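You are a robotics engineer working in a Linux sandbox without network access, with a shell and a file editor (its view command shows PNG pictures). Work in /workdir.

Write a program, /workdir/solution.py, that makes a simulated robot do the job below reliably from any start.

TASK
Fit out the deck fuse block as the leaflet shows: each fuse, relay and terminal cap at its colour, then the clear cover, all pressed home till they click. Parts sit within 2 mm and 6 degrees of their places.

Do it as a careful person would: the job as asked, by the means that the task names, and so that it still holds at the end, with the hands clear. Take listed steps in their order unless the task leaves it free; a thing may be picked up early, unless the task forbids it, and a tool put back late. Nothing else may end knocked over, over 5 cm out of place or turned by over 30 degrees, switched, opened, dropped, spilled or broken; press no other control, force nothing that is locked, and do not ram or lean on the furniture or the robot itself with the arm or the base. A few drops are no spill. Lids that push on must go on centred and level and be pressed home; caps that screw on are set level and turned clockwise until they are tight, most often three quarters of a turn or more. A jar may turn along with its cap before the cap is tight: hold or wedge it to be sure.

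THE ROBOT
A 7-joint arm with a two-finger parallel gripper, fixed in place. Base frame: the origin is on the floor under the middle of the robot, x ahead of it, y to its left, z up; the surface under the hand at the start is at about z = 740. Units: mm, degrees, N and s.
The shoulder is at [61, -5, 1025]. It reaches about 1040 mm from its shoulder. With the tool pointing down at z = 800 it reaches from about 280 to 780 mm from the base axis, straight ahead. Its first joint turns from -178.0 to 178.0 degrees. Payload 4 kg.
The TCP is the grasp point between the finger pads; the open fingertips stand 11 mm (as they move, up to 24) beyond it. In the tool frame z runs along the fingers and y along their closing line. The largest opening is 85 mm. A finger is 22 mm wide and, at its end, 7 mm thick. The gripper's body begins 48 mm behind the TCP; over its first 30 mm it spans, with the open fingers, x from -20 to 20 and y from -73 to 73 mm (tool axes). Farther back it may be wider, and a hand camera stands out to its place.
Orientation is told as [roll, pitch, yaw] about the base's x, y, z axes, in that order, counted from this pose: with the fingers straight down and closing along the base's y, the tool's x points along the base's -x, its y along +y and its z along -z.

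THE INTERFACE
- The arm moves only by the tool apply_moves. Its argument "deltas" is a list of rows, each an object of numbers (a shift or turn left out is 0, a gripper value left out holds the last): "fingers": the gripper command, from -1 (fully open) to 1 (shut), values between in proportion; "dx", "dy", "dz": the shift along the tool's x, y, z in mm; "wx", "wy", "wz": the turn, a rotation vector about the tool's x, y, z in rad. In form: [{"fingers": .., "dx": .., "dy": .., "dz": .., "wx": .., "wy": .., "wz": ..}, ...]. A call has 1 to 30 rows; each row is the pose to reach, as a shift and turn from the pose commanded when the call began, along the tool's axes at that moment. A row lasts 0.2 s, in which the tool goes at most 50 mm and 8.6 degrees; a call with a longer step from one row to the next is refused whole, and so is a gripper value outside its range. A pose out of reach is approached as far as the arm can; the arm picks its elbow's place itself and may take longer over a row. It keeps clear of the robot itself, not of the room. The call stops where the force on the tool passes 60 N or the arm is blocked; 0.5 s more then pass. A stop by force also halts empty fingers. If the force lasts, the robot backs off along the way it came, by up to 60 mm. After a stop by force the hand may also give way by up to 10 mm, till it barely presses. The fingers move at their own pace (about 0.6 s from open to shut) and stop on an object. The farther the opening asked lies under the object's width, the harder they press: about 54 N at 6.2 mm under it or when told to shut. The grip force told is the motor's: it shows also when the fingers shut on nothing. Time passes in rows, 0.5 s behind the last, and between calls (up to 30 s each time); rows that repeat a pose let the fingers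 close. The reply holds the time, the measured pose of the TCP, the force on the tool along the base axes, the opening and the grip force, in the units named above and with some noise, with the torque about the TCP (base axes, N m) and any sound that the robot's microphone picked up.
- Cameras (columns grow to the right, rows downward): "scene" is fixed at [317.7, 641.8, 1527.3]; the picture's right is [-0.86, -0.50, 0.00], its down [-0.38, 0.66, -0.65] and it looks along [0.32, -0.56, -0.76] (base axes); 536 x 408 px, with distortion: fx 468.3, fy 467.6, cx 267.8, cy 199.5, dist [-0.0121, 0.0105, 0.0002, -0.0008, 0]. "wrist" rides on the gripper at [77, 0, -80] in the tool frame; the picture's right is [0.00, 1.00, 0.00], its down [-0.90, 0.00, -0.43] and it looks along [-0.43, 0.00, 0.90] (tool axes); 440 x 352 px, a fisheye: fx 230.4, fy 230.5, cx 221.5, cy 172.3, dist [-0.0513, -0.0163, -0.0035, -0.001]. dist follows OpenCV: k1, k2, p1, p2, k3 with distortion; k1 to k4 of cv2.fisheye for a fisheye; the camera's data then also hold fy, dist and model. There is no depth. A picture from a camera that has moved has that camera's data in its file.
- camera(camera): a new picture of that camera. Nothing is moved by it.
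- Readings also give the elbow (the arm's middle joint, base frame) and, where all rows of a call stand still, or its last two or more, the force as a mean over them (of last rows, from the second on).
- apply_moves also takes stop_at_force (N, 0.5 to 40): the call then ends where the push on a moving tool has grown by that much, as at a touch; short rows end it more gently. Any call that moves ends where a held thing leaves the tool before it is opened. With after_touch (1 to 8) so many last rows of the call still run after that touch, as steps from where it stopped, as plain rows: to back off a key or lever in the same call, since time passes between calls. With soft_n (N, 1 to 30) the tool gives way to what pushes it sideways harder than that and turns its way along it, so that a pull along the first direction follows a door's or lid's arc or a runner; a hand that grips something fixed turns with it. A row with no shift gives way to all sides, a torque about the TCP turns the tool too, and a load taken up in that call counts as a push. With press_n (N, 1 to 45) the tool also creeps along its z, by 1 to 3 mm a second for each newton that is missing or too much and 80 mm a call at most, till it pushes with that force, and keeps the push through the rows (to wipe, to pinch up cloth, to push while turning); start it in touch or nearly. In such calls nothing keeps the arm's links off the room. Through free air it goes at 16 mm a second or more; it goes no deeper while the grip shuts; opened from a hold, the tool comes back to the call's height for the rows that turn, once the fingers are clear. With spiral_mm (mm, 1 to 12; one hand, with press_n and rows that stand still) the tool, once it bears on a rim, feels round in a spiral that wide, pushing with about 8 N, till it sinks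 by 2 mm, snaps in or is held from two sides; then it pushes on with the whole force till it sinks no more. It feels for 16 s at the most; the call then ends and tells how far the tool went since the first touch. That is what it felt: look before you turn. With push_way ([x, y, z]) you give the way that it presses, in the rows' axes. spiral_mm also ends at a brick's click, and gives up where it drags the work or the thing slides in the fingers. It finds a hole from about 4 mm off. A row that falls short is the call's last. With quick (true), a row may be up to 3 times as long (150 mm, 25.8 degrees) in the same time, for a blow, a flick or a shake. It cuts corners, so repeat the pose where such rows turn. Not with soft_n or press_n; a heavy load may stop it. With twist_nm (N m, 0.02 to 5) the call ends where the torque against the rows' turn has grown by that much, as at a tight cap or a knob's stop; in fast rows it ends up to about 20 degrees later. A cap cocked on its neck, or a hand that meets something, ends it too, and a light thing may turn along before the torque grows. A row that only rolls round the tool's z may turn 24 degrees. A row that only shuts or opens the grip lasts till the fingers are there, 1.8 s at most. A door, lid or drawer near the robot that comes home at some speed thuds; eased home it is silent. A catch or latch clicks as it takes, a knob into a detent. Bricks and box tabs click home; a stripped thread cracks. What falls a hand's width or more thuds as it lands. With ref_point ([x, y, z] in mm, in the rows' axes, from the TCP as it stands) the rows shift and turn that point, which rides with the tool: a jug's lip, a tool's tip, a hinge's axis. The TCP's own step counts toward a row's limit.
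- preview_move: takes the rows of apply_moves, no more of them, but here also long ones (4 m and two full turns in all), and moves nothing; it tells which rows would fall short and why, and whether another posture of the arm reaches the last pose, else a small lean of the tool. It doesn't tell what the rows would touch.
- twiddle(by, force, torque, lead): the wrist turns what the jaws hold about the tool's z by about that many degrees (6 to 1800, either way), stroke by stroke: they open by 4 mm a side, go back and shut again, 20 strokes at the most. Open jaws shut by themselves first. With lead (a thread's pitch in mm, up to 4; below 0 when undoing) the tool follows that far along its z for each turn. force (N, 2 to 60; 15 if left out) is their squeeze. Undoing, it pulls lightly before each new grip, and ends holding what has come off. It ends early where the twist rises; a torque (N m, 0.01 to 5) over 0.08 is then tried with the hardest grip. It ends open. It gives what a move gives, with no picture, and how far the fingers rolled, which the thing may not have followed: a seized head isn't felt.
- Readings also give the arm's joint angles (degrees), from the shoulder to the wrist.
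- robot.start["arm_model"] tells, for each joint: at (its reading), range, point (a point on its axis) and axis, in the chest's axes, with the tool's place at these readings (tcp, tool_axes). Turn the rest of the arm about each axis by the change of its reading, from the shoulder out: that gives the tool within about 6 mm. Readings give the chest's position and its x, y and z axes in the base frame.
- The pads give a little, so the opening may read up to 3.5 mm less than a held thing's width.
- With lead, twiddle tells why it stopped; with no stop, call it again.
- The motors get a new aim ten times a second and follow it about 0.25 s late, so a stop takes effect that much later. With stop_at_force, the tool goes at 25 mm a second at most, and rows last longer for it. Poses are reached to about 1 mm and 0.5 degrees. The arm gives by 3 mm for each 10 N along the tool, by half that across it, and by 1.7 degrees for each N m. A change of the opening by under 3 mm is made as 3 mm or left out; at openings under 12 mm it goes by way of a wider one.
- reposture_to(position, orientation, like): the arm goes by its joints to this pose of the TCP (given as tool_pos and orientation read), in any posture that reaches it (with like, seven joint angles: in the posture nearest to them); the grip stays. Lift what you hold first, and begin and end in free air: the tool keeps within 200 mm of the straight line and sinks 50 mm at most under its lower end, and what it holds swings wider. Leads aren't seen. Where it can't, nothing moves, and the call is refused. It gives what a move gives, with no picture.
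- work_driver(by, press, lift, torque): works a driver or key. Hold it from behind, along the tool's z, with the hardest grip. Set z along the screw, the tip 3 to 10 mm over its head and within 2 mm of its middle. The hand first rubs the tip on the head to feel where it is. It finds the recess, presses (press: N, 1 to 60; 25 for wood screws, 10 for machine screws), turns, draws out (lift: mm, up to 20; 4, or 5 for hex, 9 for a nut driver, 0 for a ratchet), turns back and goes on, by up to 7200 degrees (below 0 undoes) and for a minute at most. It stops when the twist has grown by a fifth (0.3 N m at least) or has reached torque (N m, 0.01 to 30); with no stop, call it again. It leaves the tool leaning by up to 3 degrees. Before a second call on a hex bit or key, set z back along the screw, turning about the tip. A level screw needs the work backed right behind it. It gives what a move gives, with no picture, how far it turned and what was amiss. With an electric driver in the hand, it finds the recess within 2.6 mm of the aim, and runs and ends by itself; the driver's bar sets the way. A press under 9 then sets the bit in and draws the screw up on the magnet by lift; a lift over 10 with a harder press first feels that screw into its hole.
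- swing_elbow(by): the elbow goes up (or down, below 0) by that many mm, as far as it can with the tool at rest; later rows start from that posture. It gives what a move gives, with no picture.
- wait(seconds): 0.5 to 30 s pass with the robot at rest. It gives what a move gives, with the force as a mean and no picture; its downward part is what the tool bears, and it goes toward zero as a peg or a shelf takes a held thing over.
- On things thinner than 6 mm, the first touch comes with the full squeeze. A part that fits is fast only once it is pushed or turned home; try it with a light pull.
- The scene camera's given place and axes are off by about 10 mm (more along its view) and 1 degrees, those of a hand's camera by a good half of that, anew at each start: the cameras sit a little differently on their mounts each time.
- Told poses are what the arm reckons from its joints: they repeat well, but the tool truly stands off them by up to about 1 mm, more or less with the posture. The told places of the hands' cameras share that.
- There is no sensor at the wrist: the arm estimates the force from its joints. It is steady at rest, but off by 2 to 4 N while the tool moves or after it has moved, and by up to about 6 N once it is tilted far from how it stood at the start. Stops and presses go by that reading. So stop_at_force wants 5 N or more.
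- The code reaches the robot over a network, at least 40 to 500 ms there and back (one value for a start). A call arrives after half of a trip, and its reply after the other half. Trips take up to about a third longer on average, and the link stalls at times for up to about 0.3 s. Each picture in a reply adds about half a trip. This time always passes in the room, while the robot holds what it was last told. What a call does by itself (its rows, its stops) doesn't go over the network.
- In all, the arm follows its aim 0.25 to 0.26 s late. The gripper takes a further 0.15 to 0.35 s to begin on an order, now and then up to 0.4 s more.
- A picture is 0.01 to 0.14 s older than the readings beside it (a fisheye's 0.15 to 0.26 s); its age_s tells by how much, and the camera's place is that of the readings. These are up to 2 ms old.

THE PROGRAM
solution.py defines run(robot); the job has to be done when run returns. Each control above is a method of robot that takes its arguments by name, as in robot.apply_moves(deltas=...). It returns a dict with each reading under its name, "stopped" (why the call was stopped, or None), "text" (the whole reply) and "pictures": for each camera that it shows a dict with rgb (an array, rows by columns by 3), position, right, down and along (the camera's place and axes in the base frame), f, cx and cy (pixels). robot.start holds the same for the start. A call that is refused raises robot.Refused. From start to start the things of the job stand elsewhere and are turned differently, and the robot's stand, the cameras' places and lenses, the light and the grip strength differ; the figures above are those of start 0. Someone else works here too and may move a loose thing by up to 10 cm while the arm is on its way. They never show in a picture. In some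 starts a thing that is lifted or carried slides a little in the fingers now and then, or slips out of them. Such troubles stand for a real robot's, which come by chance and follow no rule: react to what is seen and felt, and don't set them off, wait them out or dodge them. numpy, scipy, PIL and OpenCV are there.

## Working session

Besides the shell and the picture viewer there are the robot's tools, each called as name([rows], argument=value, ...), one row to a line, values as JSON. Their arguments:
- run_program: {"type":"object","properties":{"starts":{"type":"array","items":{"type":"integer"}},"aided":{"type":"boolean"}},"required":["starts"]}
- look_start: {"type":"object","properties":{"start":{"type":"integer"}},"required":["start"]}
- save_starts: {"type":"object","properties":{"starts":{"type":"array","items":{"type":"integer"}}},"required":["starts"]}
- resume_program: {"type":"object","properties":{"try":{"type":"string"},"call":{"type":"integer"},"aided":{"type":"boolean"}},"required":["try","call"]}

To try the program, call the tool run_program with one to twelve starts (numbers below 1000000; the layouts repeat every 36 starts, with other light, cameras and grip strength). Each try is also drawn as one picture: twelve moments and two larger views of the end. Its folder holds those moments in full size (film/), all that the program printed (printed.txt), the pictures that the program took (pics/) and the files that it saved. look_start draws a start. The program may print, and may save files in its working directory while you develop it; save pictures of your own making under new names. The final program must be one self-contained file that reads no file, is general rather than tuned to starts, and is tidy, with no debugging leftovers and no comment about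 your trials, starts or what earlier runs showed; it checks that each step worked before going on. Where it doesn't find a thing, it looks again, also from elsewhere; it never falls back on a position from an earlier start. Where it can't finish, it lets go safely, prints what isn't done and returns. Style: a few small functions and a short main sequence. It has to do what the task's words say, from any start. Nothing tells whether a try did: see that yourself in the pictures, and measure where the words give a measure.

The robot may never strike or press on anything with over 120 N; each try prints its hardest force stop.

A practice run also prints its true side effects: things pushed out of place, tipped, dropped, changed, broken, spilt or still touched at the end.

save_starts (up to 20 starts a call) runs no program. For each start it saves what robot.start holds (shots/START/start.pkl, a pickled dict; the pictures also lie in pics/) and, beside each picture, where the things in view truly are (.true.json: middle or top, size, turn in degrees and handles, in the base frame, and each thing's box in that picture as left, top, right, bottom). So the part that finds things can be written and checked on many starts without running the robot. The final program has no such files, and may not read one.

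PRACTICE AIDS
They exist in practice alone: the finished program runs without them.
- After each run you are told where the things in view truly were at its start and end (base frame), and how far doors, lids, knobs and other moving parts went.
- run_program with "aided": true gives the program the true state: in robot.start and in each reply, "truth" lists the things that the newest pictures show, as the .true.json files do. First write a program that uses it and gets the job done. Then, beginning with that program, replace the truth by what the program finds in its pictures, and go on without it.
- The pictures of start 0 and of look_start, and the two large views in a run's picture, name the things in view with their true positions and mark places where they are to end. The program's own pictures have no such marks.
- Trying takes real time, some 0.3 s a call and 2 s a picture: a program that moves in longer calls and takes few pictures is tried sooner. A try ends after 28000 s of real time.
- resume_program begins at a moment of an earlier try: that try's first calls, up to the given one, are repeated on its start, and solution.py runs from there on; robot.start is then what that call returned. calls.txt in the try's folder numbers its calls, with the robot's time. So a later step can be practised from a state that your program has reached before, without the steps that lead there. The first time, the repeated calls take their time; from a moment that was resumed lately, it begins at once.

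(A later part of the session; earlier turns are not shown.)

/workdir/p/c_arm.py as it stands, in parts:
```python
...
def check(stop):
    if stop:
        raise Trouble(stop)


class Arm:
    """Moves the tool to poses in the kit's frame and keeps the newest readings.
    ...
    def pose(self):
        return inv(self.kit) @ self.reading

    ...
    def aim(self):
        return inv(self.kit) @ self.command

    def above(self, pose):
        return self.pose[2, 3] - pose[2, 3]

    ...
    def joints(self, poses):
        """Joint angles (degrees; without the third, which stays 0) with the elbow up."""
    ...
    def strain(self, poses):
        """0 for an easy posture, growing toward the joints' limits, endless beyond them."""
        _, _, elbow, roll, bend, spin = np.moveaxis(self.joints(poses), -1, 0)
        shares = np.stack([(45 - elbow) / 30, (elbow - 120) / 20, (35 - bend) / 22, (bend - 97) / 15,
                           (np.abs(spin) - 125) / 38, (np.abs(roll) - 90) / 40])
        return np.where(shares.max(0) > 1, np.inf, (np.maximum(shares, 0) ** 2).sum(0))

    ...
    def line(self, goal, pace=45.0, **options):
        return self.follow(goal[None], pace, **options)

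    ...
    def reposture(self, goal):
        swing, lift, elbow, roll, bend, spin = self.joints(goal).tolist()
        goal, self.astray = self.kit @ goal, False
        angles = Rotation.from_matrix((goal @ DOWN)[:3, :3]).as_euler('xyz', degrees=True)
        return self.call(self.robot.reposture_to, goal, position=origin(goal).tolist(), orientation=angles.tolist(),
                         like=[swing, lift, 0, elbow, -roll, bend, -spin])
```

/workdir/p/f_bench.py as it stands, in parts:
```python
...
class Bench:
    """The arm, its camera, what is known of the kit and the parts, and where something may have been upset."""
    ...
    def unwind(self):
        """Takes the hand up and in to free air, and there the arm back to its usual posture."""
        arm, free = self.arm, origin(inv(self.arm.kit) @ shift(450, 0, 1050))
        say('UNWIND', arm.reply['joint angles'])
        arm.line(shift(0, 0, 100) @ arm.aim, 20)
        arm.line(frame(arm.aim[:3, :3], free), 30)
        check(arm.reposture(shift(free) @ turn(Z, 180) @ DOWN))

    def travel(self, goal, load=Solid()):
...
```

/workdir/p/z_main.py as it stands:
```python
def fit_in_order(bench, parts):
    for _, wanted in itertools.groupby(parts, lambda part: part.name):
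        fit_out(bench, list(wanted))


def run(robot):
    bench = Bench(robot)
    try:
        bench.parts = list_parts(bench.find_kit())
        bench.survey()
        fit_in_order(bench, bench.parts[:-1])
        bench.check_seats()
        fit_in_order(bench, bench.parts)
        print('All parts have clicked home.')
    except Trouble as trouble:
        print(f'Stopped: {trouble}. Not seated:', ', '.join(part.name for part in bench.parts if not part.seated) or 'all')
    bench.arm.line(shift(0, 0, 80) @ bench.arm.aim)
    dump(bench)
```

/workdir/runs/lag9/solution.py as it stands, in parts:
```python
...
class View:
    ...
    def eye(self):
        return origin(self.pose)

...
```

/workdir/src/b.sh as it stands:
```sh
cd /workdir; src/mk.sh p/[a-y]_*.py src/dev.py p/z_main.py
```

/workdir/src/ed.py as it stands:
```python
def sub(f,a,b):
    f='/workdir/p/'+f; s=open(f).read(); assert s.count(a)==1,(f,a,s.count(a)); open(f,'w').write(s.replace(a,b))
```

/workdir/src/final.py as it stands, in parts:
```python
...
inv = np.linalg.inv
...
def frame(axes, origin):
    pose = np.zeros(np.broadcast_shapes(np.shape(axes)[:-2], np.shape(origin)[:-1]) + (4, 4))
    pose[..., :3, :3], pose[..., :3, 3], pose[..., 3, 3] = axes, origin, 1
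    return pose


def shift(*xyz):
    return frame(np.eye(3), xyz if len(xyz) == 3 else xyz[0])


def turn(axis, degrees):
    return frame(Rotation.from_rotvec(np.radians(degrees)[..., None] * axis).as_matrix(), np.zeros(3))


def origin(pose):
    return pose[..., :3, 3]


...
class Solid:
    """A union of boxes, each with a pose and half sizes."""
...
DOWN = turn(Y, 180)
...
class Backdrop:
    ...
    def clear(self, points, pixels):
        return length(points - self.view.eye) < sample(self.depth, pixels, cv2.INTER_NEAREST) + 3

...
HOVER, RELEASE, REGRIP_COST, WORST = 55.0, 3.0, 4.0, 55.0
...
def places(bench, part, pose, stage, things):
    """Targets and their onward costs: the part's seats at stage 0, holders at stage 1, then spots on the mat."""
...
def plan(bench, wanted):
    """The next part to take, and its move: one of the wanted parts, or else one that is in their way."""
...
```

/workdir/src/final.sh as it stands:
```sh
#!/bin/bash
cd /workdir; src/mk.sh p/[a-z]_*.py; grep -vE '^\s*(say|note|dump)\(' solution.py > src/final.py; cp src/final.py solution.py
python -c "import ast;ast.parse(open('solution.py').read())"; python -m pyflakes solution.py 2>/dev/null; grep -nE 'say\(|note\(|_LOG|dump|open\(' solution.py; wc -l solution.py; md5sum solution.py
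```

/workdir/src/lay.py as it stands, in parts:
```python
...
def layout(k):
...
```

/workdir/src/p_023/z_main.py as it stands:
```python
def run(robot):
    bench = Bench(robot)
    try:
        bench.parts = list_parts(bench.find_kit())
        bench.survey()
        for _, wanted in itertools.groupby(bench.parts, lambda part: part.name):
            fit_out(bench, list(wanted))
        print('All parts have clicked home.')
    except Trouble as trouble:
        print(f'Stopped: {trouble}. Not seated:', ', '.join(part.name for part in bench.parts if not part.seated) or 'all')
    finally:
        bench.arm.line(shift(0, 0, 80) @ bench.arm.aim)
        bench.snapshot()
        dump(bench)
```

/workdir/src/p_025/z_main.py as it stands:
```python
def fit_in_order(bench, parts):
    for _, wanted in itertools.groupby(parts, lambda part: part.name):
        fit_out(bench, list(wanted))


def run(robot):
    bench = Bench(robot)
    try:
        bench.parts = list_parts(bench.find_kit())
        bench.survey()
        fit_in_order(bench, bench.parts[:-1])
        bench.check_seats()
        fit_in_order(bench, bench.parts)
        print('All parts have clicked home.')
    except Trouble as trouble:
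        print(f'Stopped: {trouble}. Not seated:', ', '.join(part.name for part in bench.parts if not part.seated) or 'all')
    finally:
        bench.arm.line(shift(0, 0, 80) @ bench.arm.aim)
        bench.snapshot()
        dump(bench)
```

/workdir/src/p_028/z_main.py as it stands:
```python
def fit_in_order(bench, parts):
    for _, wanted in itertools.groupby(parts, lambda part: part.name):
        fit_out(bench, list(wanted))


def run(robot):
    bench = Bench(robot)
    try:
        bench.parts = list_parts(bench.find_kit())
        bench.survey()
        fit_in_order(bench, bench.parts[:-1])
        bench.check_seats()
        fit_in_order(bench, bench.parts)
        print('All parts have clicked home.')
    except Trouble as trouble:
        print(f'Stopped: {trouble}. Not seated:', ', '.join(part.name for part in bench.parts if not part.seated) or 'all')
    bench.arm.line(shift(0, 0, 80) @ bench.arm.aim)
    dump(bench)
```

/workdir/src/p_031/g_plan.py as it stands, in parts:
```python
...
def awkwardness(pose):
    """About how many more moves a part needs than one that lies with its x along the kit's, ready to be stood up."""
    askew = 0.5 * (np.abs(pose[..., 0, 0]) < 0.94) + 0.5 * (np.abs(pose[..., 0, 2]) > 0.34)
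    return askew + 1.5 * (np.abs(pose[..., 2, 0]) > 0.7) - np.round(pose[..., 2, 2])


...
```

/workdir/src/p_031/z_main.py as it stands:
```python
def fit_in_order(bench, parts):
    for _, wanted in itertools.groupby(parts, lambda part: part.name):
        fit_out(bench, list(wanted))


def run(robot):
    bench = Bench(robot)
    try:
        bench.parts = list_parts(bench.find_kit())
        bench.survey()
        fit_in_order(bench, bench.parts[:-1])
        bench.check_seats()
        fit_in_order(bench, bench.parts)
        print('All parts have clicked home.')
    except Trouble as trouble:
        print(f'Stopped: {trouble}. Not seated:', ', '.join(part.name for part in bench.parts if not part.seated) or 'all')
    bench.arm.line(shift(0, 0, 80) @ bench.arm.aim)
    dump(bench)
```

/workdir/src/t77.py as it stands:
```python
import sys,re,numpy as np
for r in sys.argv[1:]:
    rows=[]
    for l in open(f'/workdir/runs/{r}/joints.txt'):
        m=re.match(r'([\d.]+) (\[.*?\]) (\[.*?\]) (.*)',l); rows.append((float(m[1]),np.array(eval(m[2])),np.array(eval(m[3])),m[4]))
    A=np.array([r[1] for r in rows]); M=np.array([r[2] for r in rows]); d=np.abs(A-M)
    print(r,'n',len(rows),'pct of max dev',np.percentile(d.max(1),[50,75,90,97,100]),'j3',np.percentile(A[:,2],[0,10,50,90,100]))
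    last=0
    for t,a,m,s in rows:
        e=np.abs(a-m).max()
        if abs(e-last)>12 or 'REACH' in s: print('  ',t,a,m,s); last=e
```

```bash
cd /workdir/src; cat > /tmp/e.py <<'E'
from ed import sub
sub('c_arm.py','''        """0 for an easy posture, growing toward the joints' limits, endless beyond them."""
''','''        """0 for an easy posture, growing toward the joints' limits, endless beyond them.

        It is high as well where the wrist bends backward, from where it may flip over."""
''')
sub('c_arm.py','''(np.maximum(shares, 0) ** 2).sum(0))''','''(np.maximum(shares, 0) ** 2).sum(0) + 4 * (np.abs(roll) > 80))''')
sub('f_bench.py','''        arm, free = self.arm, origin(inv(self.arm.kit) @ shift(450, 0, 1050))
''','''        arm, free = self.arm, inv(self.arm.kit) @ shift(450, 0, 1050) @ turn(Z, 180) @ DOWN
''')
sub('f_bench.py','''        arm.line(frame(arm.aim[:3, :3], free), 30)
        check(arm.reposture(shift(free) @ turn(Z, 180) @ DOWN))
''','''        arm.line(frame(arm.aim[:3, :3], origin(free)), 30)
        arm.line(free)
        if arm.above(free) > -100:
            arm.reposture(free)
''')
E
PYTHONPATH=. python /tmp/e.py; cat > m_unw.py <<'E'
def run(robot):
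    b=Bench(robot); arm=b.arm; rng=np.random.default_rng(int(robot.start['tool_pos'][0]))
    c=arm.call; log=[]
    def call(*a,**k):
        s=c(*a,**k); log.append(str(s)[:14]); return s
    arm.call=call
    J=lambda:np.round(arm.reply['joint angles']).astype(int).tolist()
    n=0
    for k in range(60):
        g=turn(Z,rng.uniform(-35,35))@shift(rng.uniform(480,600),0,980)@turn(Y,rng.uniform(-40,20))@turn(X,rng.uniform(-30,30))@turn(Z,rng.uniform(0,360))@DOWN
        like=[0,40,rng.uniform(-120,120),90,rng.uniform(-170,170),-70,rng.uniform(-170,170)]
        ang=Rotation.from_matrix((g@DOWN)[:3,:3]).as_euler('xyz',degrees=True)
        if c(robot.reposture_to,g,position=origin(g).tolist(),orientation=ang.tolist(),like=like): continue
        j=J(); log.clear(); t=arm.reply['time_s']; b.unwind(); print(j,'->',J(),log,arm.astray,round(arm.reply['time_s']-t)); n+=1
        if n>=12: break
E
cd ..; src/mk.sh p/[a-y]_*.py src/dev.py src/m_unw.py
```

```text
(no output)
```

run_program(starts=[0,1], aided=true)

```text
start 0: the program ran to its end; ended at 257 s after 61 calls; force stops 0; side effects: none; picture: runs/038_start0/film.png
truly, at the start (base frame, mm): blue maxi fuse middle [580.0, 243.0, 767.0], turned -117.0 degrees; blue maxi fuse middle [630.0, 236.0, 767.0], turned -90.0 degrees; yellow maxi fuse middle [594.0, 382.0, 753.0], turned 76.0 degrees; yellow maxi fuse middle [630.0, 380.0, 767.0], turned -90.0 degrees; orange maxi fuse middle [518.0, 339.0, 753.0], turned 3.0 degrees; orange maxi fuse middle [630.0, 308.0, 767.0], turned -90.0 degrees; green maxi fuse middle [595.0, 442.0, 753.0], turned -95.0 degrees; green maxi fuse middle [630.0, 344.0, 767.0], turned -90.0 degrees; red maxi fuse middle [560.0, 272.0, 767.0],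 turned -90.0 degrees; red maxi fuse middle [630.0, 272.0, 767.0], turned -90.0 degrees; black plug-in relay middle [722.0, 401.0, 763.0], turned -125.0 degrees; grey plug-in relay middle [720.0, 303.0, 769.0], turned -90.0 degrees; black plug-in relay middle [782.0, 246.0, 763.0], turned 44.0 degrees; red terminal cap middle [528.0, -67.0, 761.0], turned 151.0 degrees; black terminal cap middle [529.0, -211.0, 761.0], turned 31.0 degrees; clear fuse cover middle [715.0, -232.0, 780.0], turned 96.0 degrees
truly, at the end (base frame, mm): blue maxi fuse middle [580.0, 243.0, 767.0], turned -117.0 degrees; blue maxi fuse middle [630.0, 236.0, 767.0], turned -90.0 degrees; yellow maxi fuse middle [594.0, 382.0, 753.0], turned 76.0 degrees; yellow maxi fuse middle [630.0, 380.0, 767.0], turned -90.0 degrees; orange maxi fuse middle [518.0, 339.0, 753.0], turned 3.0 degrees; orange maxi fuse middle [630.0, 308.0, 767.0], turned -90.0 degrees; green maxi fuse middle [595.0, 442.0, 753.0], turned -95.0 degrees; green maxi fuse middle [630.0, 344.0, 767.0], turned -90.0 degrees; red maxi fuse middle [560.0, 272.0, 767.0], turned -90.0 degrees; red maxi fuse middle [630.0, 272.0, 767.0], turned -90.0 degrees; black plug-in relay middle [722.0, 401.0, 763.0], turned -125.0 degrees; grey plug-in relay middle [720.0, 303.0, 769.0], turned -90.0 degrees; black plug-in relay middle [782.0, 246.0, 763.0], turned 44.0 degrees; red terminal cap middle [528.0, -67.0, 761.0], turned 151.0 degrees; black terminal cap middle [529.0, -211.0, 761.0], turned 31.0 degrees; clear fuse cover middle [715.0, -232.0, 780.0], turned 96.0 degrees
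[42, 51, 81, 79, 142, -97, 107] -> [24, 12, 28, 93, 176, -77, 175] ['None', 'None', 'out of reach', 'it found no wa'] False 8
[12, 33, 69, 99, 140, -50, -94] -> [57, 33, 93, 94, 147, -88, -142] ['None', 'None', 'None', 'it found no wa'] False 8
[-10, 9, 18, 121, 9, 20, 61] -> [-1, 12, -1, 92, 0, 76, 0] ['None', 'None', 'None', 'None'] False 9
[-30, 28, 15, 84, 158, -70, -22] -> [27, 13, 34, 93, 173, -76, -172] ['None', 'None', 'None', 'it found no wa'] False 10
[-74, 39, -64, 96, -171, -50, 17] -> [-11, 11, -14, 94, -176, -74, -175] ['None', 'None', 'out of reach', 'it found no wa'] False 11
[-61, 80, -121, 98, -119, -96, -139] -> [-26, 12, -30, 94, -175, -73, -175] ['None', 'None', 'out of reach', 'it found no wa'] False 8
[28, 79, 126, 84, 102, -114, -67] -> [2, 12, 2, 92, 0, 76, 1] ['None', 'None', 'None', 'None'] False 20
[8, 8, 3, 115, -175, -39, 48] -> [0, 12, 0, 93, 0, 76, 0] ['None', 'None', 'out of reach', 'None'] False 16
[8, 8, 8, 121, -39, 28, 105] -> [0, 12, 0, 92, 0, 76, 0] ['None', 'None', 'None', 'None'] False 10
[67, -38, 102, 123, -8, 24, -6] -> [0, 12, 1, 92, 0, 76, 1] ['None', 'None', 'None', 'None'] False 12
[-27, 14, -21, 114, 46, 48, -15] -> [-2, 12, -3, 92, 0, 76, 0] ['None', 'None', 'None', 'None'] False 10
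[75, -46, 98, 114, 22, 30, 56] -> [0, 12, 0, 92, 0, 76, 0] ['None', 'None', 'None', 'None'] False 11

start 1: the program ran to its end; ended at 289 s after 60 calls; force stops 0; side effects: none; picture: runs/038_start1/film.png
truly, at the start (base frame, mm): blue maxi fuse middle [478.0, -11.0, 753.0], turned -128.0 degrees; blue maxi fuse middle [580.0, 36.0, 767.0], turned -90.0 degrees; yellow maxi fuse middle [548.0, 130.0, 753.0], turned 29.0 degrees; yellow maxi fuse middle [580.0, 180.0, 767.0], turned -90.0 degrees; orange maxi fuse middle [510.0, 108.0, 767.0], turned -90.0 degrees; orange maxi fuse middle [580.0, 108.0, 767.0], turned -90.0 degrees; green maxi fuse middle [510.0, 144.0, 767.0], turned -90.0 degrees; green maxi fuse middle [580.0, 144.0, 767.0], turned -90.0 degrees; red maxi fuse middle [510.0, 72.0, 767.0], turned -90.0 degrees; red maxi fuse middle [580.0, 72.0, 767.0], turned -90.0 degrees; black plug-in relay middle [706.0, 175.0, 763.0], turned 50.0 degrees; grey plug-in relay middle [670.0, 103.0, 769.0], turned -90.0 degrees; black plug-in relay middle [740.0, 54.0, 763.0], turned -27.0 degrees; red terminal cap middle [528.0, -356.0, 761.0], turned -136.0 degrees; black terminal cap middle [512.0, -492.0, 761.0], turned -108.0 degrees; clear fuse cover middle [635.0, -415.0, 780.0], turned -90.0 degrees
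truly, at the end (base frame, mm): blue maxi fuse middle [478.0, -11.0, 753.0], turned -128.0 degrees; blue maxi fuse middle [580.0, 36.0, 767.0], turned -90.0 degrees; yellow maxi fuse middle [548.0, 130.0, 753.0], turned 29.0 degrees; yellow maxi fuse middle [580.0, 180.0, 767.0], turned -90.0 degrees; orange maxi fuse middle [510.0, 108.0, 767.0], turned -90.0 degrees; orange maxi fuse middle [580.0, 108.0, 767.0], turned -90.0 degrees; green maxi fuse middle [510.0, 144.0, 767.0], turned -90.0 degrees; green maxi fuse middle [580.0, 144.0, 767.0], turned -90.0 degrees; red maxi fuse middle [510.0, 72.0, 767.0], turned -90.0 degrees; red maxi fuse middle [580.0, 72.0, 767.0], turned -90.0 degrees; black plug-in relay middle [706.0, 175.0, 763.0], turned 50.0 degrees; grey plug-in relay middle [670.0, 103.0, 769.0], turned -90.0 degrees; black plug-in relay middle [740.0, 54.0, 763.0], turned -27.0 degrees; red terminal cap middle [528.0, -356.0, 761.0], turned -136.0 degrees; black terminal cap middle [512.0, -492.0, 761.0], turned -108.0 degrees; clear fuse cover middle [635.0, -415.0, 780.0], turned -90.0 degrees
[0, 41, 5, 60, -1, 91, -30] -> [-1, 12, -1, 92, 0, 76, 0] ['None', 'None', 'None', 'None'] False 8
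[-34, 28, -64, 110, -153, -29, -4] -> [-47, 52, -106, 91, -129, -102, 126] ['None', 'None', 'None', 'it found no wa'] False 10
[107, -60, 92, 75, -138, -99, -138] -> [147, -13, 146, 94, -175, -76, -175] ['None', 'None', 'out of reach', 'it found no wa'] False 7
[53, 38, 39, 72, 148, -83, -52] -> [57, 30, 89, 94, 150, -86, -145] ['None', 'None', 'None', 'it found no wa'] False 10
[-39, 50, -37, 50, -158, -98, -84] -> [0, 12, 0, 92, 0, 76, 0] ['None', 'None', 'out of reach', 'None'] False 27
[-42, 26, -36, 95, -8, 60, 7] -> [-1, 12, -1, 92, 0, 76, 0] ['None', 'None', 'None', 'None'] False 8
[-57, 87, -130, 119, -96, -90, -137] -> [2, 12, 3, 93, -1, 76, 1] ['None', 'None', 'out of reach', 'None'] False 19
[-12, 35, 8, 70, -1, 80, -91] -> [0, 12, 0, 93, 0, 76, 0] ['None', 'None', 'None', 'None'] False 10
[-50, 77, -119, 96, -107, -96, 72] -> [0, 12, 0, 92, 0, 76, 0] ['None', 'None', 'None', 'None'] False 22
[6, 30, -7, 78, 2, 68, 64] -> [2, 12, 2, 93, -1, 76, 1] ['None', 'None', 'None', 'None'] False 9
[-75, 42, -62, 89, -172, -69, -6] -> [1, 12, 1, 93, 0, 76, 0] ['None', 'None', 'out of reach', 'None'] False 24
[13, 41, -16, 65, 0, 94, 115] -> [1, 12, 1, 92, 0, 76, 0] ['None', 'None', 'None', 'None'] False 11
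```

```bash
cd /workdir/src; sed -n 30,100p ../p/a_geo.py; cat > /tmp/e.py <<'E'
from ed import sub
sub('f_bench.py','''        """Takes the hand up and in to free air, and there the arm back to its usual posture."""
        arm, free = self.arm, inv(self.arm.kit) @ shift(450, 0, 1050) @ turn(Z, 180) @ DOWN
''','''        """Takes the hand up to free air and in line with the forearm, from where the usual posture can be regained."""
        arm, free = self.arm, inv(self.arm.kit) @ shift(470, 0, 1120) @ turn(Y, -50) @ turn(Z, 180) @ DOWN
''')
sub('f_bench.py','''        arm.line(free)
''','''        arm.line(frame(Rotation.align_vectors(free[:3, 2], arm.aim[:3, 2])[0].as_matrix() @ arm.aim[:3, :3], origin(free)))
''')
E
PYTHONPATH=. python /tmp/e.py; cd ..; src/mk.sh p/[a-y]_*.py src/dev.py src/m_unw.py; cd src; python - <<'E'
from P import *
a=Arm.__new__(Arm); a.kit=np.eye(4); a.shoulder=np.array([61,0,1025.])
g=shift(470, 0, 1120) @ turn(Y, -50) @ turn(Z, 180) @ DOWN; print(a.joints(g),a.strain(g))
print(Rotation.align_vectors(g[:3,2],-Z)[0].as_rotvec())
E
```

```text
    return v / (length(v)[..., None] + 1e-12)


def dot(a, b):
    return np.einsum('...i,...i', a, b)


def frame(axes, origin):
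    pose = np.zeros(np.broadcast_shapes(np.shape(axes)[:-2], np.shape(origin)[:-1]) + (4, 4))
    pose[..., :3, :3], pose[..., :3, 3], pose[..., 3, 3] = axes, origin, 1
    return pose


def shift(*xyz):
    return frame(np.eye(3), xyz if len(xyz) == 3 else xyz[0])


def turn(axis, degrees):
    return frame(Rotation.from_rotvec(np.radians(degrees)[..., None] * axis).as_matrix(), np.zeros(3))


def origin(pose):
    return pose[..., :3, 3]


def apply(pose, points):
    return points @ np.swapaxes(pose[..., :3, :3], -1, -2) + pose[..., None, :3, 3]


def nudged(pose, step):
    """The pose shifted by step[:3] and turned about its own origin by the rotation vector step[3:]."""
    return frame(Rotation.from_rotvec(step[..., 3:]).as_matrix() @ pose[..., :3, :3], origin(pose) + step[..., :3])


def step_between(a, b):
    """The step that nudges pose a to pose b."""
    spin = Rotation.from_matrix(b[..., :3, :3] @ np.swapaxes(a[..., :3, :3], -1, -2)).as_rotvec()
    return np.concatenate([origin(b) - origin(a), spin], -1)


def apart(a, b):
    """Distance (mm) and angle (degrees) between poses."""
    step = step_between(a, b)
    return length(step[..., :3]), np.degrees(length(step[..., 3:]))


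def lean(direction):
    """Degrees from straight up."""
    return np.degrees(np.arccos(np.clip(direction[..., 2], -1, 1)))


def bearing(direction):
    return np.degrees(np.arctan2(direction[..., 1], direction[..., 0]))


class Solid:
    """A union of boxes, each with a pose and half sizes."""

    def __init__(self, poses=(), halves=()):
        self.poses, self.halves = np.reshape(poses, (-1, 4, 4)), np.reshape(halves, (-1, 3))

    def __add__(self, other):
        return Solid(np.concatenate([self.poses, other.poses]), np.concatenate([self.halves, other.halves]))

    def __getitem__(self, which):
        return Solid(self.poses[which], self.halves[which])

    def at(self, pose):
        return Solid(pose @ self.poses, self.halves)

    def grown(self, by):
[ -0.   -17.03 127.2    0.    19.83   0.  ] 0.6050707306575369
[ 0.   -0.87  0.  ]
```

run_program(starts=[0,1], aided=true)

```text
start 0: the program ran to its end; ended at 283 s after 60 calls; force stops 0; side effects: none; picture: runs/039_start0/film.png
truly, at the start (base frame, mm): blue maxi fuse middle [580.0, 243.0, 767.0], turned -117.0 degrees; blue maxi fuse middle [630.0, 236.0, 767.0], turned -90.0 degrees; yellow maxi fuse middle [594.0, 382.0, 753.0], turned 76.0 degrees; yellow maxi fuse middle [630.0, 380.0, 767.0], turned -90.0 degrees; orange maxi fuse middle [518.0, 339.0, 753.0], turned 3.0 degrees; orange maxi fuse middle [630.0, 308.0, 767.0], turned -90.0 degrees; green maxi fuse middle [595.0, 442.0, 753.0], turned -95.0 degrees; green maxi fuse middle [630.0, 344.0, 767.0], turned -90.0 degrees; red maxi fuse middle [560.0, 272.0, 767.0], turned -90.0 degrees; red maxi fuse middle [630.0, 272.0, 767.0], turned -90.0 degrees; black plug-in relay middle [722.0, 401.0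, 763.0], turned -125.0 degrees; grey plug-in relay middle [720.0, 303.0, 769.0], turned -90.0 degrees; black plug-in relay middle [782.0, 246.0, 763.0], turned 44.0 degrees; red terminal cap middle [528.0, -67.0, 761.0], turned 151.0 degrees; black terminal cap middle [529.0, -211.0, 761.0], turned 31.0 degrees; clear fuse cover middle [715.0, -232.0, 780.0], turned 96.0 degrees
truly, at the end (base frame, mm): blue maxi fuse middle [580.0, 243.0, 767.0], turned -117.0 degrees; blue maxi fuse middle [630.0, 236.0, 767.0], turned -90.0 degrees; yellow maxi fuse middle [594.0, 382.0, 753.0], turned 76.0 degrees; yellow maxi fuse middle [630.0, 380.0, 767.0], turned -90.0 degrees; orange maxi fuse middle [518.0, 339.0, 753.0], turned 3.0 degrees; orange maxi fuse middle [630.0, 308.0, 767.0], turned -90.0 degrees; green maxi fuse middle [595.0, 442.0, 753.0], turned -95.0 degrees; green maxi fuse middle [630.0, 344.0, 767.0], turned -90.0 degrees; red maxi fuse middle [560.0, 272.0, 767.0], turned -90.0 degrees; red maxi fuse middle [630.0, 272.0, 767.0], turned -90.0 degrees; black plug-in relay middle [722.0, 401.0, 763.0], turned -125.0 degrees; grey plug-in relay middle [720.0, 303.0, 769.0], turned -90.0 degrees; black plug-in relay middle [782.0, 246.0, 763.0], turned 44.0 degrees; red terminal cap middle [528.0, -67.0, 761.0], turned 151.0 degrees; black terminal cap middle [529.0, -211.0, 761.0], turned 31.0 degrees; clear fuse cover middle [715.0, -232.0, 780.0], turned 96.0 degrees
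[43, 51, 81, 79, 142, -97, 107] -> [1, -17, 1, 127, 0, 20, 0] ['None', 'None', 'None', 'None'] False 21
[12, 34, 69, 99, 140, -50, -94] -> [1, -17, 1, 127, 1, 19, -1] ['None', 'None', 'None', 'None'] False 17
[-12, 9, 16, 121, 8, 20, 62] -> [2, -17, 2, 127, 2, 20, -1] ['None', 'None', 'None', 'None'] False 10
[-32, 28, 12, 83, 159, -69, -23] -> [2, -17, 2, 127, 1, 20, 0] ['None', 'None', 'None', 'None'] False 17
[-70, 76, -123, 110, -107, -95, -120] -> [0, -17, 0, 127, -1, 20, 1] ['None', 'None', 'None', 'None'] False 16
[-74, 39, -63, 96, -172, -50, 18] -> [0, -17, 1, 127, -1, 20, 1] ['None', 'None', 'None', 'None'] False 22
[-61, 80, -121, 98, -119, -96, -139] -> [1, -17, 1, 127, 1, 20, -1] ['None', 'None', 'None', 'None'] False 19
[28, 79, 126, 83, 102, -114, -68] -> [1, -17, 1, 127, 0, 20, 1] ['None', 'None', 'None', 'None'] False 17
[6, 8, 0, 115, -175, -39, 48] -> [-110, 28, -134, 127, -115, -37, -3] ['None', 'None', 'None', 'it found no wa'] False 9
[10, 8, 11, 121, -41, 28, 107] -> [0, -17, 0, 127, 0, 20, 1] ['None', 'None', 'None', 'None'] False 11
[68, -38, 102, 123, -7, 24, -8] -> [1, -17, 1, 127, 0, 20, 0] ['None', 'None', 'None', 'None'] False 11
[-27, 14, -21, 115, 46, 48, -15] -> [0, -17, 0, 127, -1, 20, 2] ['None', 'None', 'None', 'None'] False 10

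start 1: the program ran to its end; ended at 274 s after 60 calls; force stops 0; side effects: none; picture: runs/039_start1/film.png
truly, at the start (base frame, mm): blue maxi fuse middle [478.0, -11.0, 753.0], turned -128.0 degrees; blue maxi fuse middle [580.0, 36.0, 767.0], turned -90.0 degrees; yellow maxi fuse middle [548.0, 130.0, 753.0], turned 29.0 degrees; yellow maxi fuse middle [580.0, 180.0, 767.0], turned -90.0 degrees; orange maxi fuse middle [510.0, 108.0, 767.0], turned -90.0 degrees; orange maxi fuse middle [580.0, 108.0, 767.0], turned -90.0 degrees; green maxi fuse middle [510.0, 144.0, 767.0], turned -90.0 degrees; green maxi fuse middle [580.0, 144.0, 767.0], turned -90.0 degrees; red maxi fuse middle [510.0, 72.0, 767.0], turned -90.0 degrees; red maxi fuse middle [580.0, 72.0, 767.0], turned -90.0 degrees; black plug-in relay middle [706.0, 175.0, 763.0], turned 50.0 degrees; grey plug-in relay middle [670.0, 103.0, 769.0], turned -90.0 degrees; black plug-in relay middle [740.0, 54.0, 763.0], turned -27.0 degrees; red terminal cap middle [528.0, -356.0, 761.0], turned -136.0 degrees; black terminal cap middle [512.0, -492.0, 761.0], turned -108.0 degrees; clear fuse cover middle [635.0, -415.0, 780.0], turned -90.0 degrees
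truly, at the end (base frame, mm): blue maxi fuse middle [478.0, -11.0, 753.0], turned -128.0 degrees; blue maxi fuse middle [580.0, 36.0, 767.0], turned -90.0 degrees; yellow maxi fuse middle [548.0, 130.0, 753.0], turned 29.0 degrees; yellow maxi fuse middle [580.0, 180.0, 767.0], turned -90.0 degrees; orange maxi fuse middle [510.0, 108.0, 767.0], turned -90.0 degrees; orange maxi fuse middle [580.0, 108.0, 767.0], turned -90.0 degrees; green maxi fuse middle [510.0, 144.0, 767.0], turned -90.0 degrees; green maxi fuse middle [580.0, 144.0, 767.0], turned -90.0 degrees; red maxi fuse middle [510.0, 72.0, 767.0], turned -90.0 degrees; red maxi fuse middle [580.0, 72.0, 767.0], turned -90.0 degrees; black plug-in relay middle [706.0, 175.0, 763.0], turned 50.0 degrees; grey plug-in relay middle [670.0, 103.0, 769.0], turned -90.0 degrees; black plug-in relay middle [740.0, 54.0, 763.0], turned -27.0 degrees; red terminal cap middle [528.0, -356.0, 761.0], turned -136.0 degrees; black terminal cap middle [512.0, -492.0, 761.0], turned -108.0 degrees; clear fuse cover middle [635.0, -415.0, 780.0], turned -90.0 degrees
[1, 41, 6, 60, -1, 90, -29] -> [1, -17, 1, 127, 0, 20, 0] ['None', 'None', 'None', 'None'] False 10
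[-34, 28, -64, 110, -153, -29, -4] -> [0, -17, 0, 127, 0, 20, 1] ['None', 'None', 'None', 'None'] False 21
[107, -61, 91, 75, -137, -100, -138] -> [1, -17, 1, 127, 1, 20, -1] ['None', 'None', 'None', 'None'] False 18
[53, 38, 39, 72, 148, -82, -52] -> [1, -17, 1, 127, 0, 20, 0] ['None', 'None', 'None', 'None'] False 19
[-39, 50, -36, 51, -159, -98, -84] -> [-133, 20, -144, 126, -136, -26, -139] ['None', 'None', 'None', 'it found no wa'] False 8
[-43, 26, -36, 96, -8, 60, 7] -> [0, -17, 0, 127, 0, 20, 0] ['None', 'None', 'None', 'None'] False 10
[-57, 87, -130, 118, -96, -90, -138] -> [0, -17, 0, 127, -1, 20, 1] ['None', 'None', 'None', 'None'] False 17
[-12, 35, 8, 70, 0, 81, -92] -> [1, -17, 0, 127, 1, 20, -2] ['None', 'None', 'None', 'None'] False 14
[-50, 76, -118, 96, -107, -96, 72] -> [0, -17, 1, 127, -1, 19, 1] ['None', 'None', 'None', 'None'] False 14
[6, 30, -7, 78, 2, 68, 64] -> [0, -17, 1, 127, -1, 20, 1] ['None', 'None', 'None', 'None'] False 12
[-74, 41, -62, 89, -173, -68, -5] -> [-1, -17, 0, 127, -1, 20, 1] ['None', 'None', 'None', 'None'] False 19
[13, 41, -16, 65, 0, 95, 116] -> [-1, -17, -1, 127, -2, 20, 2] ['None', 'None', 'None', 'None'] False 17
```

```bash
cd /workdir/src; cat t24.py | head -50; echo ------; cat t57.py | head -40
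```

```text
from lay import *
for k in map(int,sys.argv[1:]):
    b=layout(k)
    if b is None: continue
    out=[]; t=time.time()
    for n in range(60):
        if all(p.seated for p in b.parts): break
        first=[p for p in b.parts if not p.seated][0]; C=[p for p in b.parts if not p.seated and p.name==first.name]
        try: p,m=plan(b,C)
        except Trouble:
            p=C[0]; out.append(f'!!{p.name}@{origin(p.pose).round()}'); p.pose=places(b,p,p.pose,0,Solid())[0][0]; p.seated=True; continue
        if m.stage>1 or m.cost>6+12*m.stage or p not in C: out.append(('*' if p not in C else '')+f'{p.name[:3]}{p.kind.name[0]}{m.stage}:{m.cost:.0f}(w{m.width:.0f},{lean(-(p.pose@m.hold)[:3,2]):.0f})')
        p.pose=m.target; p.seated=m.stage==0
    print(k,n,round(time.time()-t),' '.join(out),flush=True)
------
from lay import *
# a dropped part at a random place and rest: does the planner get it to its seat?
rng=np.random.default_rng(int(sys.argv[1])); kinds=[KINDS[k] for k in sys.argv[2].split(',')]
for k in map(int,sys.argv[3:]):
  for kind in kinds:
    rests=list(kind.rests)
    if kind is FUSE: rests+=[shift(0,0,MAT-kind.solid.at(r).corners()[:,2].min())@r for r in FACES_DOWN[[1,4]]]
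    out=[]; t=time.time()
    for ri,rest in enumerate(rests):
      for rep in range(2):
        b=layout(k)
        if b is None: break
        idx=[i for i,p in enumerate(b.parts) if p.kind is kind]; j=idx[rng.integers(len(idx))]
        for q in b.parts[:j]:
            q.pose=places(b,q,q.pose,0,Solid())[0][0]; q.seated=True
        p=b.parts[j]
        while 1:
            pose=shift(rng.uniform(-180,120),rng.uniform(-300,380),0)@turn(Z,rng.uniform(0,360))@rest
            if kind.solid.gaps(pose,FIXTURES+b.things(p)).min()>0.5: break
        p.pose=pose; s=''
        for n in range(8):
            try: q,m=plan(b,[p])
            except Trouble: s+=f'!!{origin(p.pose).round()[:2]}z{p.pose[:3,2].round(1)}x{p.pose[:3,0].round(1)}'; break
            s+=('*' if q is not p else '')+str(m.stage)
            q.pose=m.target; q.seated=m.stage==0
            if p.seated: break
        out.append(f'{ri}:{s}')
    print(k,kind.name,round(time.time()-t),' '.join(out),flush=True)
```

```bash
cd /workdir/src; export OMP_NUM_THREADS=1; cat > t79.py <<'E'
from lay import *
for k in map(int,sys.argv[1:]):
    b=layout(k)
    if b is None: continue
    out=[]; t=time.time()
    for n in range(60):
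        if all(p.seated for p in b.parts): break
        first=[p for p in b.parts if not p.seated][0]; C=[p for p in b.parts if not p.seated and p.name==first.name]
        try: p,m=plan(b,C)
        except Trouble:
            p=C[0]; out.append(f'!!{p.name}@{origin(p.pose).round()}'); p.pose=places(b,p,p.pose,0,Solid())[0][0]; p.seated=True; continue
        r=max(abs(b.arm.joints(q@m.hold@h)[3]) for q in (p.pose,m.target) for h in (np.eye(4),shift(0,0,-HOVER)))
        if r>80 or p not in C or m.cost>36: out.append(('*' if p not in C else '')+f'{p.name[:3]}{p.kind.name[0]}{m.stage}:{m.cost:.0f}(r{r:.0f})')
        p.pose=m.target; p.seated=m.stage==0
    print(k,n,round(time.time()-t),' '.join(out),flush=True)
E
python t79.py $(seq 0 2 35) > /tmp/a.txt & python t79.py $(seq 1 2 35) > /tmp/b.txt; wait; sort -n /tmp/a.txt /tmp/b.txt
```

```text
0 25 11 
1 22 7 
2 23 6 
3 24 9 
4 26 13 blar1:24(r87)
5 22 5 
6 30 26 !!red fuse@[-145.   40.  -11.]
7 25 7 
8 25 13 
9 26 9 
10 25 10 
11 28 19 *oraf1:7(r1)
12 25 8 
13 30 17 
14 29 15 
15 30 22 
16 28 18 
17 31 20 
18 27 15 
20 25 15 
23 29 20 
29 30 15 
31 28 17 
33 31 23 
34 30 25 
35 26 15 
```

```bash
cd /workdir/src; export OMP_NUM_THREADS=1; cat P.py; sed -n 1,58p ../p/g_plan.py; cat > t80.py <<'E'
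from lay import *
b=layout(6)
for n in range(60):
    if all(p.seated for p in b.parts): break
    first=[p for p in b.parts if not p.seated][0]; C=[p for p in b.parts if not p.seated and p.name==first.name]
    try: p,m=plan(b,C)
    except Trouble: print('FAIL',C[0].pose.round(2)); break
    if 'red f' in p.name: print(p.name,m.stage,round(m.cost,1),origin(p.pose).round(),p.pose[:3,2].round(2),p.pose[:3,0].round(2),'->',origin(m.target).round(),m.target[:3,2].round(2),m.target[:3,0].round(2),awkwardness(p.pose),awkwardness(m.target))
    p.pose=m.target; p.seated=m.stage==0
print(origin(b.kit))
E
python t80.py
```

```text
import glob,os,sys,pickle,time,json
sys.path.insert(0,'/workdir/src')
from mont import mont
for _f in sorted(glob.glob('/workdir/p/[a-y]_*.py')): exec(compile(open(_f).read(),_f,'exec'))
np.set_printoptions(precision=2,suppress=True,linewidth=170)
def load(r): return pickle.load(open(f'/workdir/runs/{r}/log.pkl','rb'))
def draw(v,edges,solid,scale=2,im=None,col=(255,0,255)):
    if im is None: im=cv2.resize(np.clip(v.rgb,0,255).astype(np.uint8),None,fx=scale,fy=scale,interpolation=cv2.INTER_CUBIC)
    e=edges if solid is None else v.showing(edges,solid)
    for p in v.project(e[:,0]): cv2.circle(im,tuple(((p+0.5)*scale-0.5).round().astype(int)),1,col,-1)
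    return im
PAL=np.array([(150,180,220),(60,60,60),(170,130,90),(0,0,255),(0,190,0),(255,255,0),(255,120,0),(255,0,0)],np.uint8)
def showh(h):
    im=np.zeros(h.shape+(3,),np.uint8)
    for b,c in zip((MAT_BLUE,WOOD,DARK,LIGHT,BLUE,GREEN,YELLOW,ORANGE,RED),((150,180,220),(170,130,90),(40,40,40),(230,230,230),(0,0,255),(0,190,0),(255,255,0),(255,120,0),(255,0,0))): im[h&b>0]=c
    im[h==(DARK|WOOD)]=(90,60,30); im[h==(DARK|MAT_BLUE)]=(50,70,110); im[h==ANY]=(128,0,128)
    return im
# ---------------------------------------------------------------- choosing grips

# The room that each box of the open hand and each shut pad needs.
NEEDS = np.array([0.6, 0.6, 0.6, 0.6, 2, 2, 3, 5, 5, 4, 4, 5, 0.3, 0.3])
# How far the open fingers may stand off the part, and the cost of that.
SLACKS = {4.5: 0.0, 2.2: 1.5}
HOVER, RELEASE, REGRIP_COST, WORST = 55.0, 3.0, 4.0, 55.0
LAY_DOWN = np.array([(-145, y) for y in range(110, -390, -70)])


@dataclass
class Move:
    """A grip (the tool's pose in the part's frame) and the pose that it takes the part to."""
    cost: float
    hold: np.ndarray = None
    width: float = 0
    slack: float = 0
    target: np.ndarray = None
    stage: int = 0


def grips_across(side, width, wide, high, step=7.5):
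    """Tool poses that close along the side's y on faces of that size, each with its width and a cost."""
    offsets = np.array(list(itertools.product(np.arange(-12, 13, 3.0), [0], np.arange(-9, 14, 1.5) - tip(width))))
    tools = (turn(Y, np.arange(0, 360, step))[:, None] @ shift(offsets)).reshape(-1, 4, 4)
    face = lattice(1 / 13, 6, 0, 6) * (wide, 0, high)
    x, _, z = np.moveaxis(apply(inv(tools), face), -1, 0)
    touched = (np.abs(x) < 10.5) & (z < tip(width) - 0.5) & (z > tip(width) - 37)
    area = touched.mean(1) * max(wide, 8) * high
    middle = touched @ face / np.maximum(touched.sum(1), 1)[:, None]
    costs = 150 / (area + 1) + (middle[:, 0] / 4) ** 2 + (middle[:, 2] / 15) ** 2 + (x.mean(1) / 12) ** 2
    tools, costs = side @ tools[costs < 6.5], costs[costs < 6.5]
    return np.vstack([tools, tools @ turn(Z, 180)]), np.full(2 * len(tools), width), np.tile(costs, 2)


def grips(*sets):
    return tuple(np.concatenate(column) for column in zip(*sets))


ACROSS_X, ACROSS_Y = turn(Z, 90), np.eye(4)
GRIPS = {FUSE: grips(grips_across(ACROSS_X, 29.2, 8.9, 21.6), grips_across(ACROSS_Y, 8.9, 29.2, 21.6)),
         RELAY: grips(grips_across(ACROSS_X, 28, 28, 25), grips_across(ACROSS_Y, 28, 28, 25)),
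         CAP: grips(*(grips_across(turn(Z, angle), 22, 1, 22, 15) for angle in range(0, 180, 30))),
         COVER: grips(grips_across(ACROSS_X, 12, 48, 20), grips_across(ACROSS_Y, 48, 12, 20))}


def skew_grips(part, pose):
    """Grips from above that close in any level direction, on whatever stands out that way."""
    holds, widths, costs = [], [], []
    bottom, top = np.sort(part.kind.body.at(pose).corners()[:, 2])[[0, -1]]
    rises = [1.3, 3, 7, 12, *np.arange(15, top - bottom - 5, 3)]
    for heading in turn(Z, bearing(pose[:3, 2]) + np.arange(0, 360, 10)):
        x, y, z = apply(inv(heading) @ pose, (part.kind.body + part.kind.pins).corners()).T
        ends = y > y.max() - 1, y < y.min() + 1
        touches, highest = [x[end].mean() for end in ends], min(z[end].max() for end in ends)
        cost = 4 + (np.ptp(touches) / 10) ** 2 + 1.5 * sum(np.ptp(x[end]) < 12 for end in ends)
        for aside, slant, rise in itertools.product(range(-8, 9, 4), range(-20, 21, 10), rises):
            height = bottom + rise + 11 * np.sin(np.radians(abs(slant)))
red fuse 0 2.0 [-45. 227.   1.] [ 0.01 -0.01  1.  ] [ 1.    0.   -0.01] -> [-26.  75.  24.] [0. 0. 1.] [-1.  0.  0.] -1.0 -1.0
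red fuse 3 33.6 [-142.  197.  -12.] [-0.23 -0.97 -0.01] [-0.74  0.18 -0.65] -> [-145.   40.  -11.] [-0.   -1.   -0.01] [-0.76  0.01 -0.65] 0.5 0.5
FAIL [[  -0.76    0.65   -0.   -145.  ]
 [   0.01    0.01   -1.     40.  ]
 [  -0.65   -0.76   -0.01  -10.97]
 [   0.      0.      0.      1.  ]]
[0. 0. 0.]
```

```bash
cd /workdir; cat > src/shim2.py <<'E'
_run0=run
def run(robot):
    def fresh():
        st=dict(robot.start)
        st.update({k:v for k,v in robot.wait(seconds=0.5).items() if k!='pictures'}); st['pictures']=robot.camera(camera='wrist')['pictures']; robot.start=st
    fresh(); Bench(robot).unwind(); fresh(); _run0(robot)
E
src/mk.sh p/[a-y]_*.py src/dev.py p/z_main.py src/shim2.py
```

```text
(no output)
```

resume_program(try="032_start375", call=297)

```text
start 375: the program ran to its end; ended at 1518 s after 421 calls; force stops 0; side effects: none; picture: runs/040_start375/film.png
truly, at the start (base frame, mm): blue maxi fuse middle [526.0, 98.0, 753.0], turned -106.0 degrees; blue maxi fuse middle [630.0, 86.0, 767.0], turned -90.0 degrees; yellow maxi fuse middle [523.0, 190.0, 753.0], turned -43.0 degrees; yellow maxi fuse middle [614.0, 295.0, 753.0], turned 60.0 degrees; orange maxi fuse middle [519.0, 150.0, 753.0], turned 89.0 degrees; orange maxi fuse middle [630.0, 158.0, 767.0], turned -90.0 degrees; green maxi fuse middle [526.0, 264.0, 753.0], turned 4.0 degrees; green maxi fuse middle [668.0, 196.0, 753.0], turned -178.0 degrees; red maxi fuse middle [598.0, 101.0, 753.0], turned 21.0 degrees; red maxi fuse middle [630.0, 122.0, 767.0], turned -90.0 degrees; black plug-in relay middle [717.0, 272.0, 763.0], turned -13.0 degrees; grey plug-in relay middle [720.0, 153.0, 769.0], turned -90.0 degrees; black plug-in relay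 middle [720.0, 91.0, 769.0], turned -90.0 degrees; red terminal cap middle [538.0, -331.0, 761.0], turned 155.0 degrees; black terminal cap middle [586.0, -412.0, 761.0], turned 64.0 degrees; clear fuse cover middle [704.0, -347.0, 780.0], turned -26.0 degrees
truly, at the end (base frame, mm): blue maxi fuse middle [649.0, -80.0, 791.0], turned -90.0 degrees; blue maxi fuse middle [701.0, -5.0, 791.0], turned -90.0 degrees; yellow maxi fuse middle [701.0, -30.0, 791.0], turned -90.0 degrees; yellow maxi fuse middle [649.0, -55.0, 791.0], turned 90.0 degrees; orange maxi fuse middle [701.0, -55.0, 791.0], turned -90.0 degrees; orange maxi fuse middle [649.0, -105.0, 791.0], turned 90.0 degrees; green maxi fuse middle [649.0, -5.0, 791.0], turned -90.0 degrees; green maxi fuse middle [701.0, -80.0, 791.0], turned 90.0 degrees; red maxi fuse middle [649.0, -30.0, 791.0], turned -90.0 degrees; red maxi fuse middle [701.0, -105.0, 791.0], turned -90.0 degrees; black plug-in relay middle [721.0, -160.0, 794.0], turned -90.0 degrees; grey plug-in relay middle [675.0, -160.0, 794.0], turned 90.0 degrees; black plug-in relay middle [629.0, -160.0, 794.0], turned -90.0 degrees; red terminal cap middle [707.0, -211.0, 792.0], turned 33.0 degrees; black terminal cap middle [643.0, -211.0, 792.0], turned 178.0 degrees; clear fuse cover middle [675.0, -55.0, 804.0], turned 90.0 degrees
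All parts have clicked home.
```

```bash
cd /workdir; grep -E "^==|TROUBLE|UNWIND" runs/040_start375/dev.txt | cut -c1-130; cd src; python t77.py 040_start375 | head -1
```

```text
UNWIND [43.5, 80.7, 93.8, 58.7, 96.1, -98.1, -175.1]
== on top blue fuse
== on top blue fuse
== on top yellow fuse
== on top yellow fuse
== on top orange fuse
== on top orange fuse
== on top green fuse
== green fuse [ -7. 295. -16.] st 2 cost 23 w 29.2 4.5 sl 4 15 [-145.   40.  -19.] t 939 pic 27
== green fuse [-144.   40.  -19.] st 1 cost 14 w 29.2 4.5 sl 45 45 [-45. 335.   0.] t 964 pic 30
== green fuse [-45. 335.   0.] st 0 cost 2 w 29.2 4.5 sl 0 0 [26. 25. 24.] t 997 pic 32
== red fuse [-45. 227.   1.] st 0 cost 2 w 29.2 4.5 sl 1 0 [26.  0. 24.] t 1032 pic 34
== red fuse [-83. 203. -19.] st 3 cost 33 w 40.0 4.5 sl 0 0 [-145.  110.  -19.] t 1068 pic 36
== red fuse [-144.  109.  -19.] st 1 cost 14 w 29.2 4.5 sl 45 45 [-45. 335.   0.] t 1116 pic 42
== red fuse [-45. 335.   0.] st 0 cost 2 w 29.2 4.5 sl 0 0 [-26.  75.  24.] t 1152 pic 44
== grey relay [ 45. 258.   2.] st 0 cost 1 w 28 4.5 sl 1 0 [  0. -55.  26.] t 1193 pic 46
== black relay [ 45. 196.   2.] st 0 cost 1 w 28 4.5 sl 1 0 [-46. -55.  26.] t 1230 pic 48
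== black relay [ 37. 379. -10.] st 2 cost 21 w 28 4.5 sl 7 8 [-145.   40.  -10.] t 1274 pic 50
== black relay [-145.   40.  -10.] st 1 cost 10 w 28 4.5 sl 45 45 [ 45. 320.   2.] t 1300 pic 53
== black relay [ 45. 320.   2.] st 0 cost 1 w 28 4.5 sl 8 8 [ 46. -55.  26.] t 1332 pic 55
== black cap [ -89. -307.  -11.] st 0 cost 2 w 22 4.5 sl 0 0 [ -32. -106.   18.] t 1377 pic 57
== red cap [-137. -226.  -12.] st 0 cost 2 w 22 4.5 sl 0 0 [  32. -106.   18.] t 1415 pic 59
== clear cover [  29. -242.   28.] st 0 cost 2 w 12 4.5 sl 7 8 [ 0. 50. 52.] t 1478 pic 64
040_start375 n 350 pct of max dev [ 10.   21.   29.1  53.  197. ] j3 [-51. -23.  -8.  21. 142.]
```

```bash
cd /workdir; bash src/b.sh
```

```text
(no output)
```

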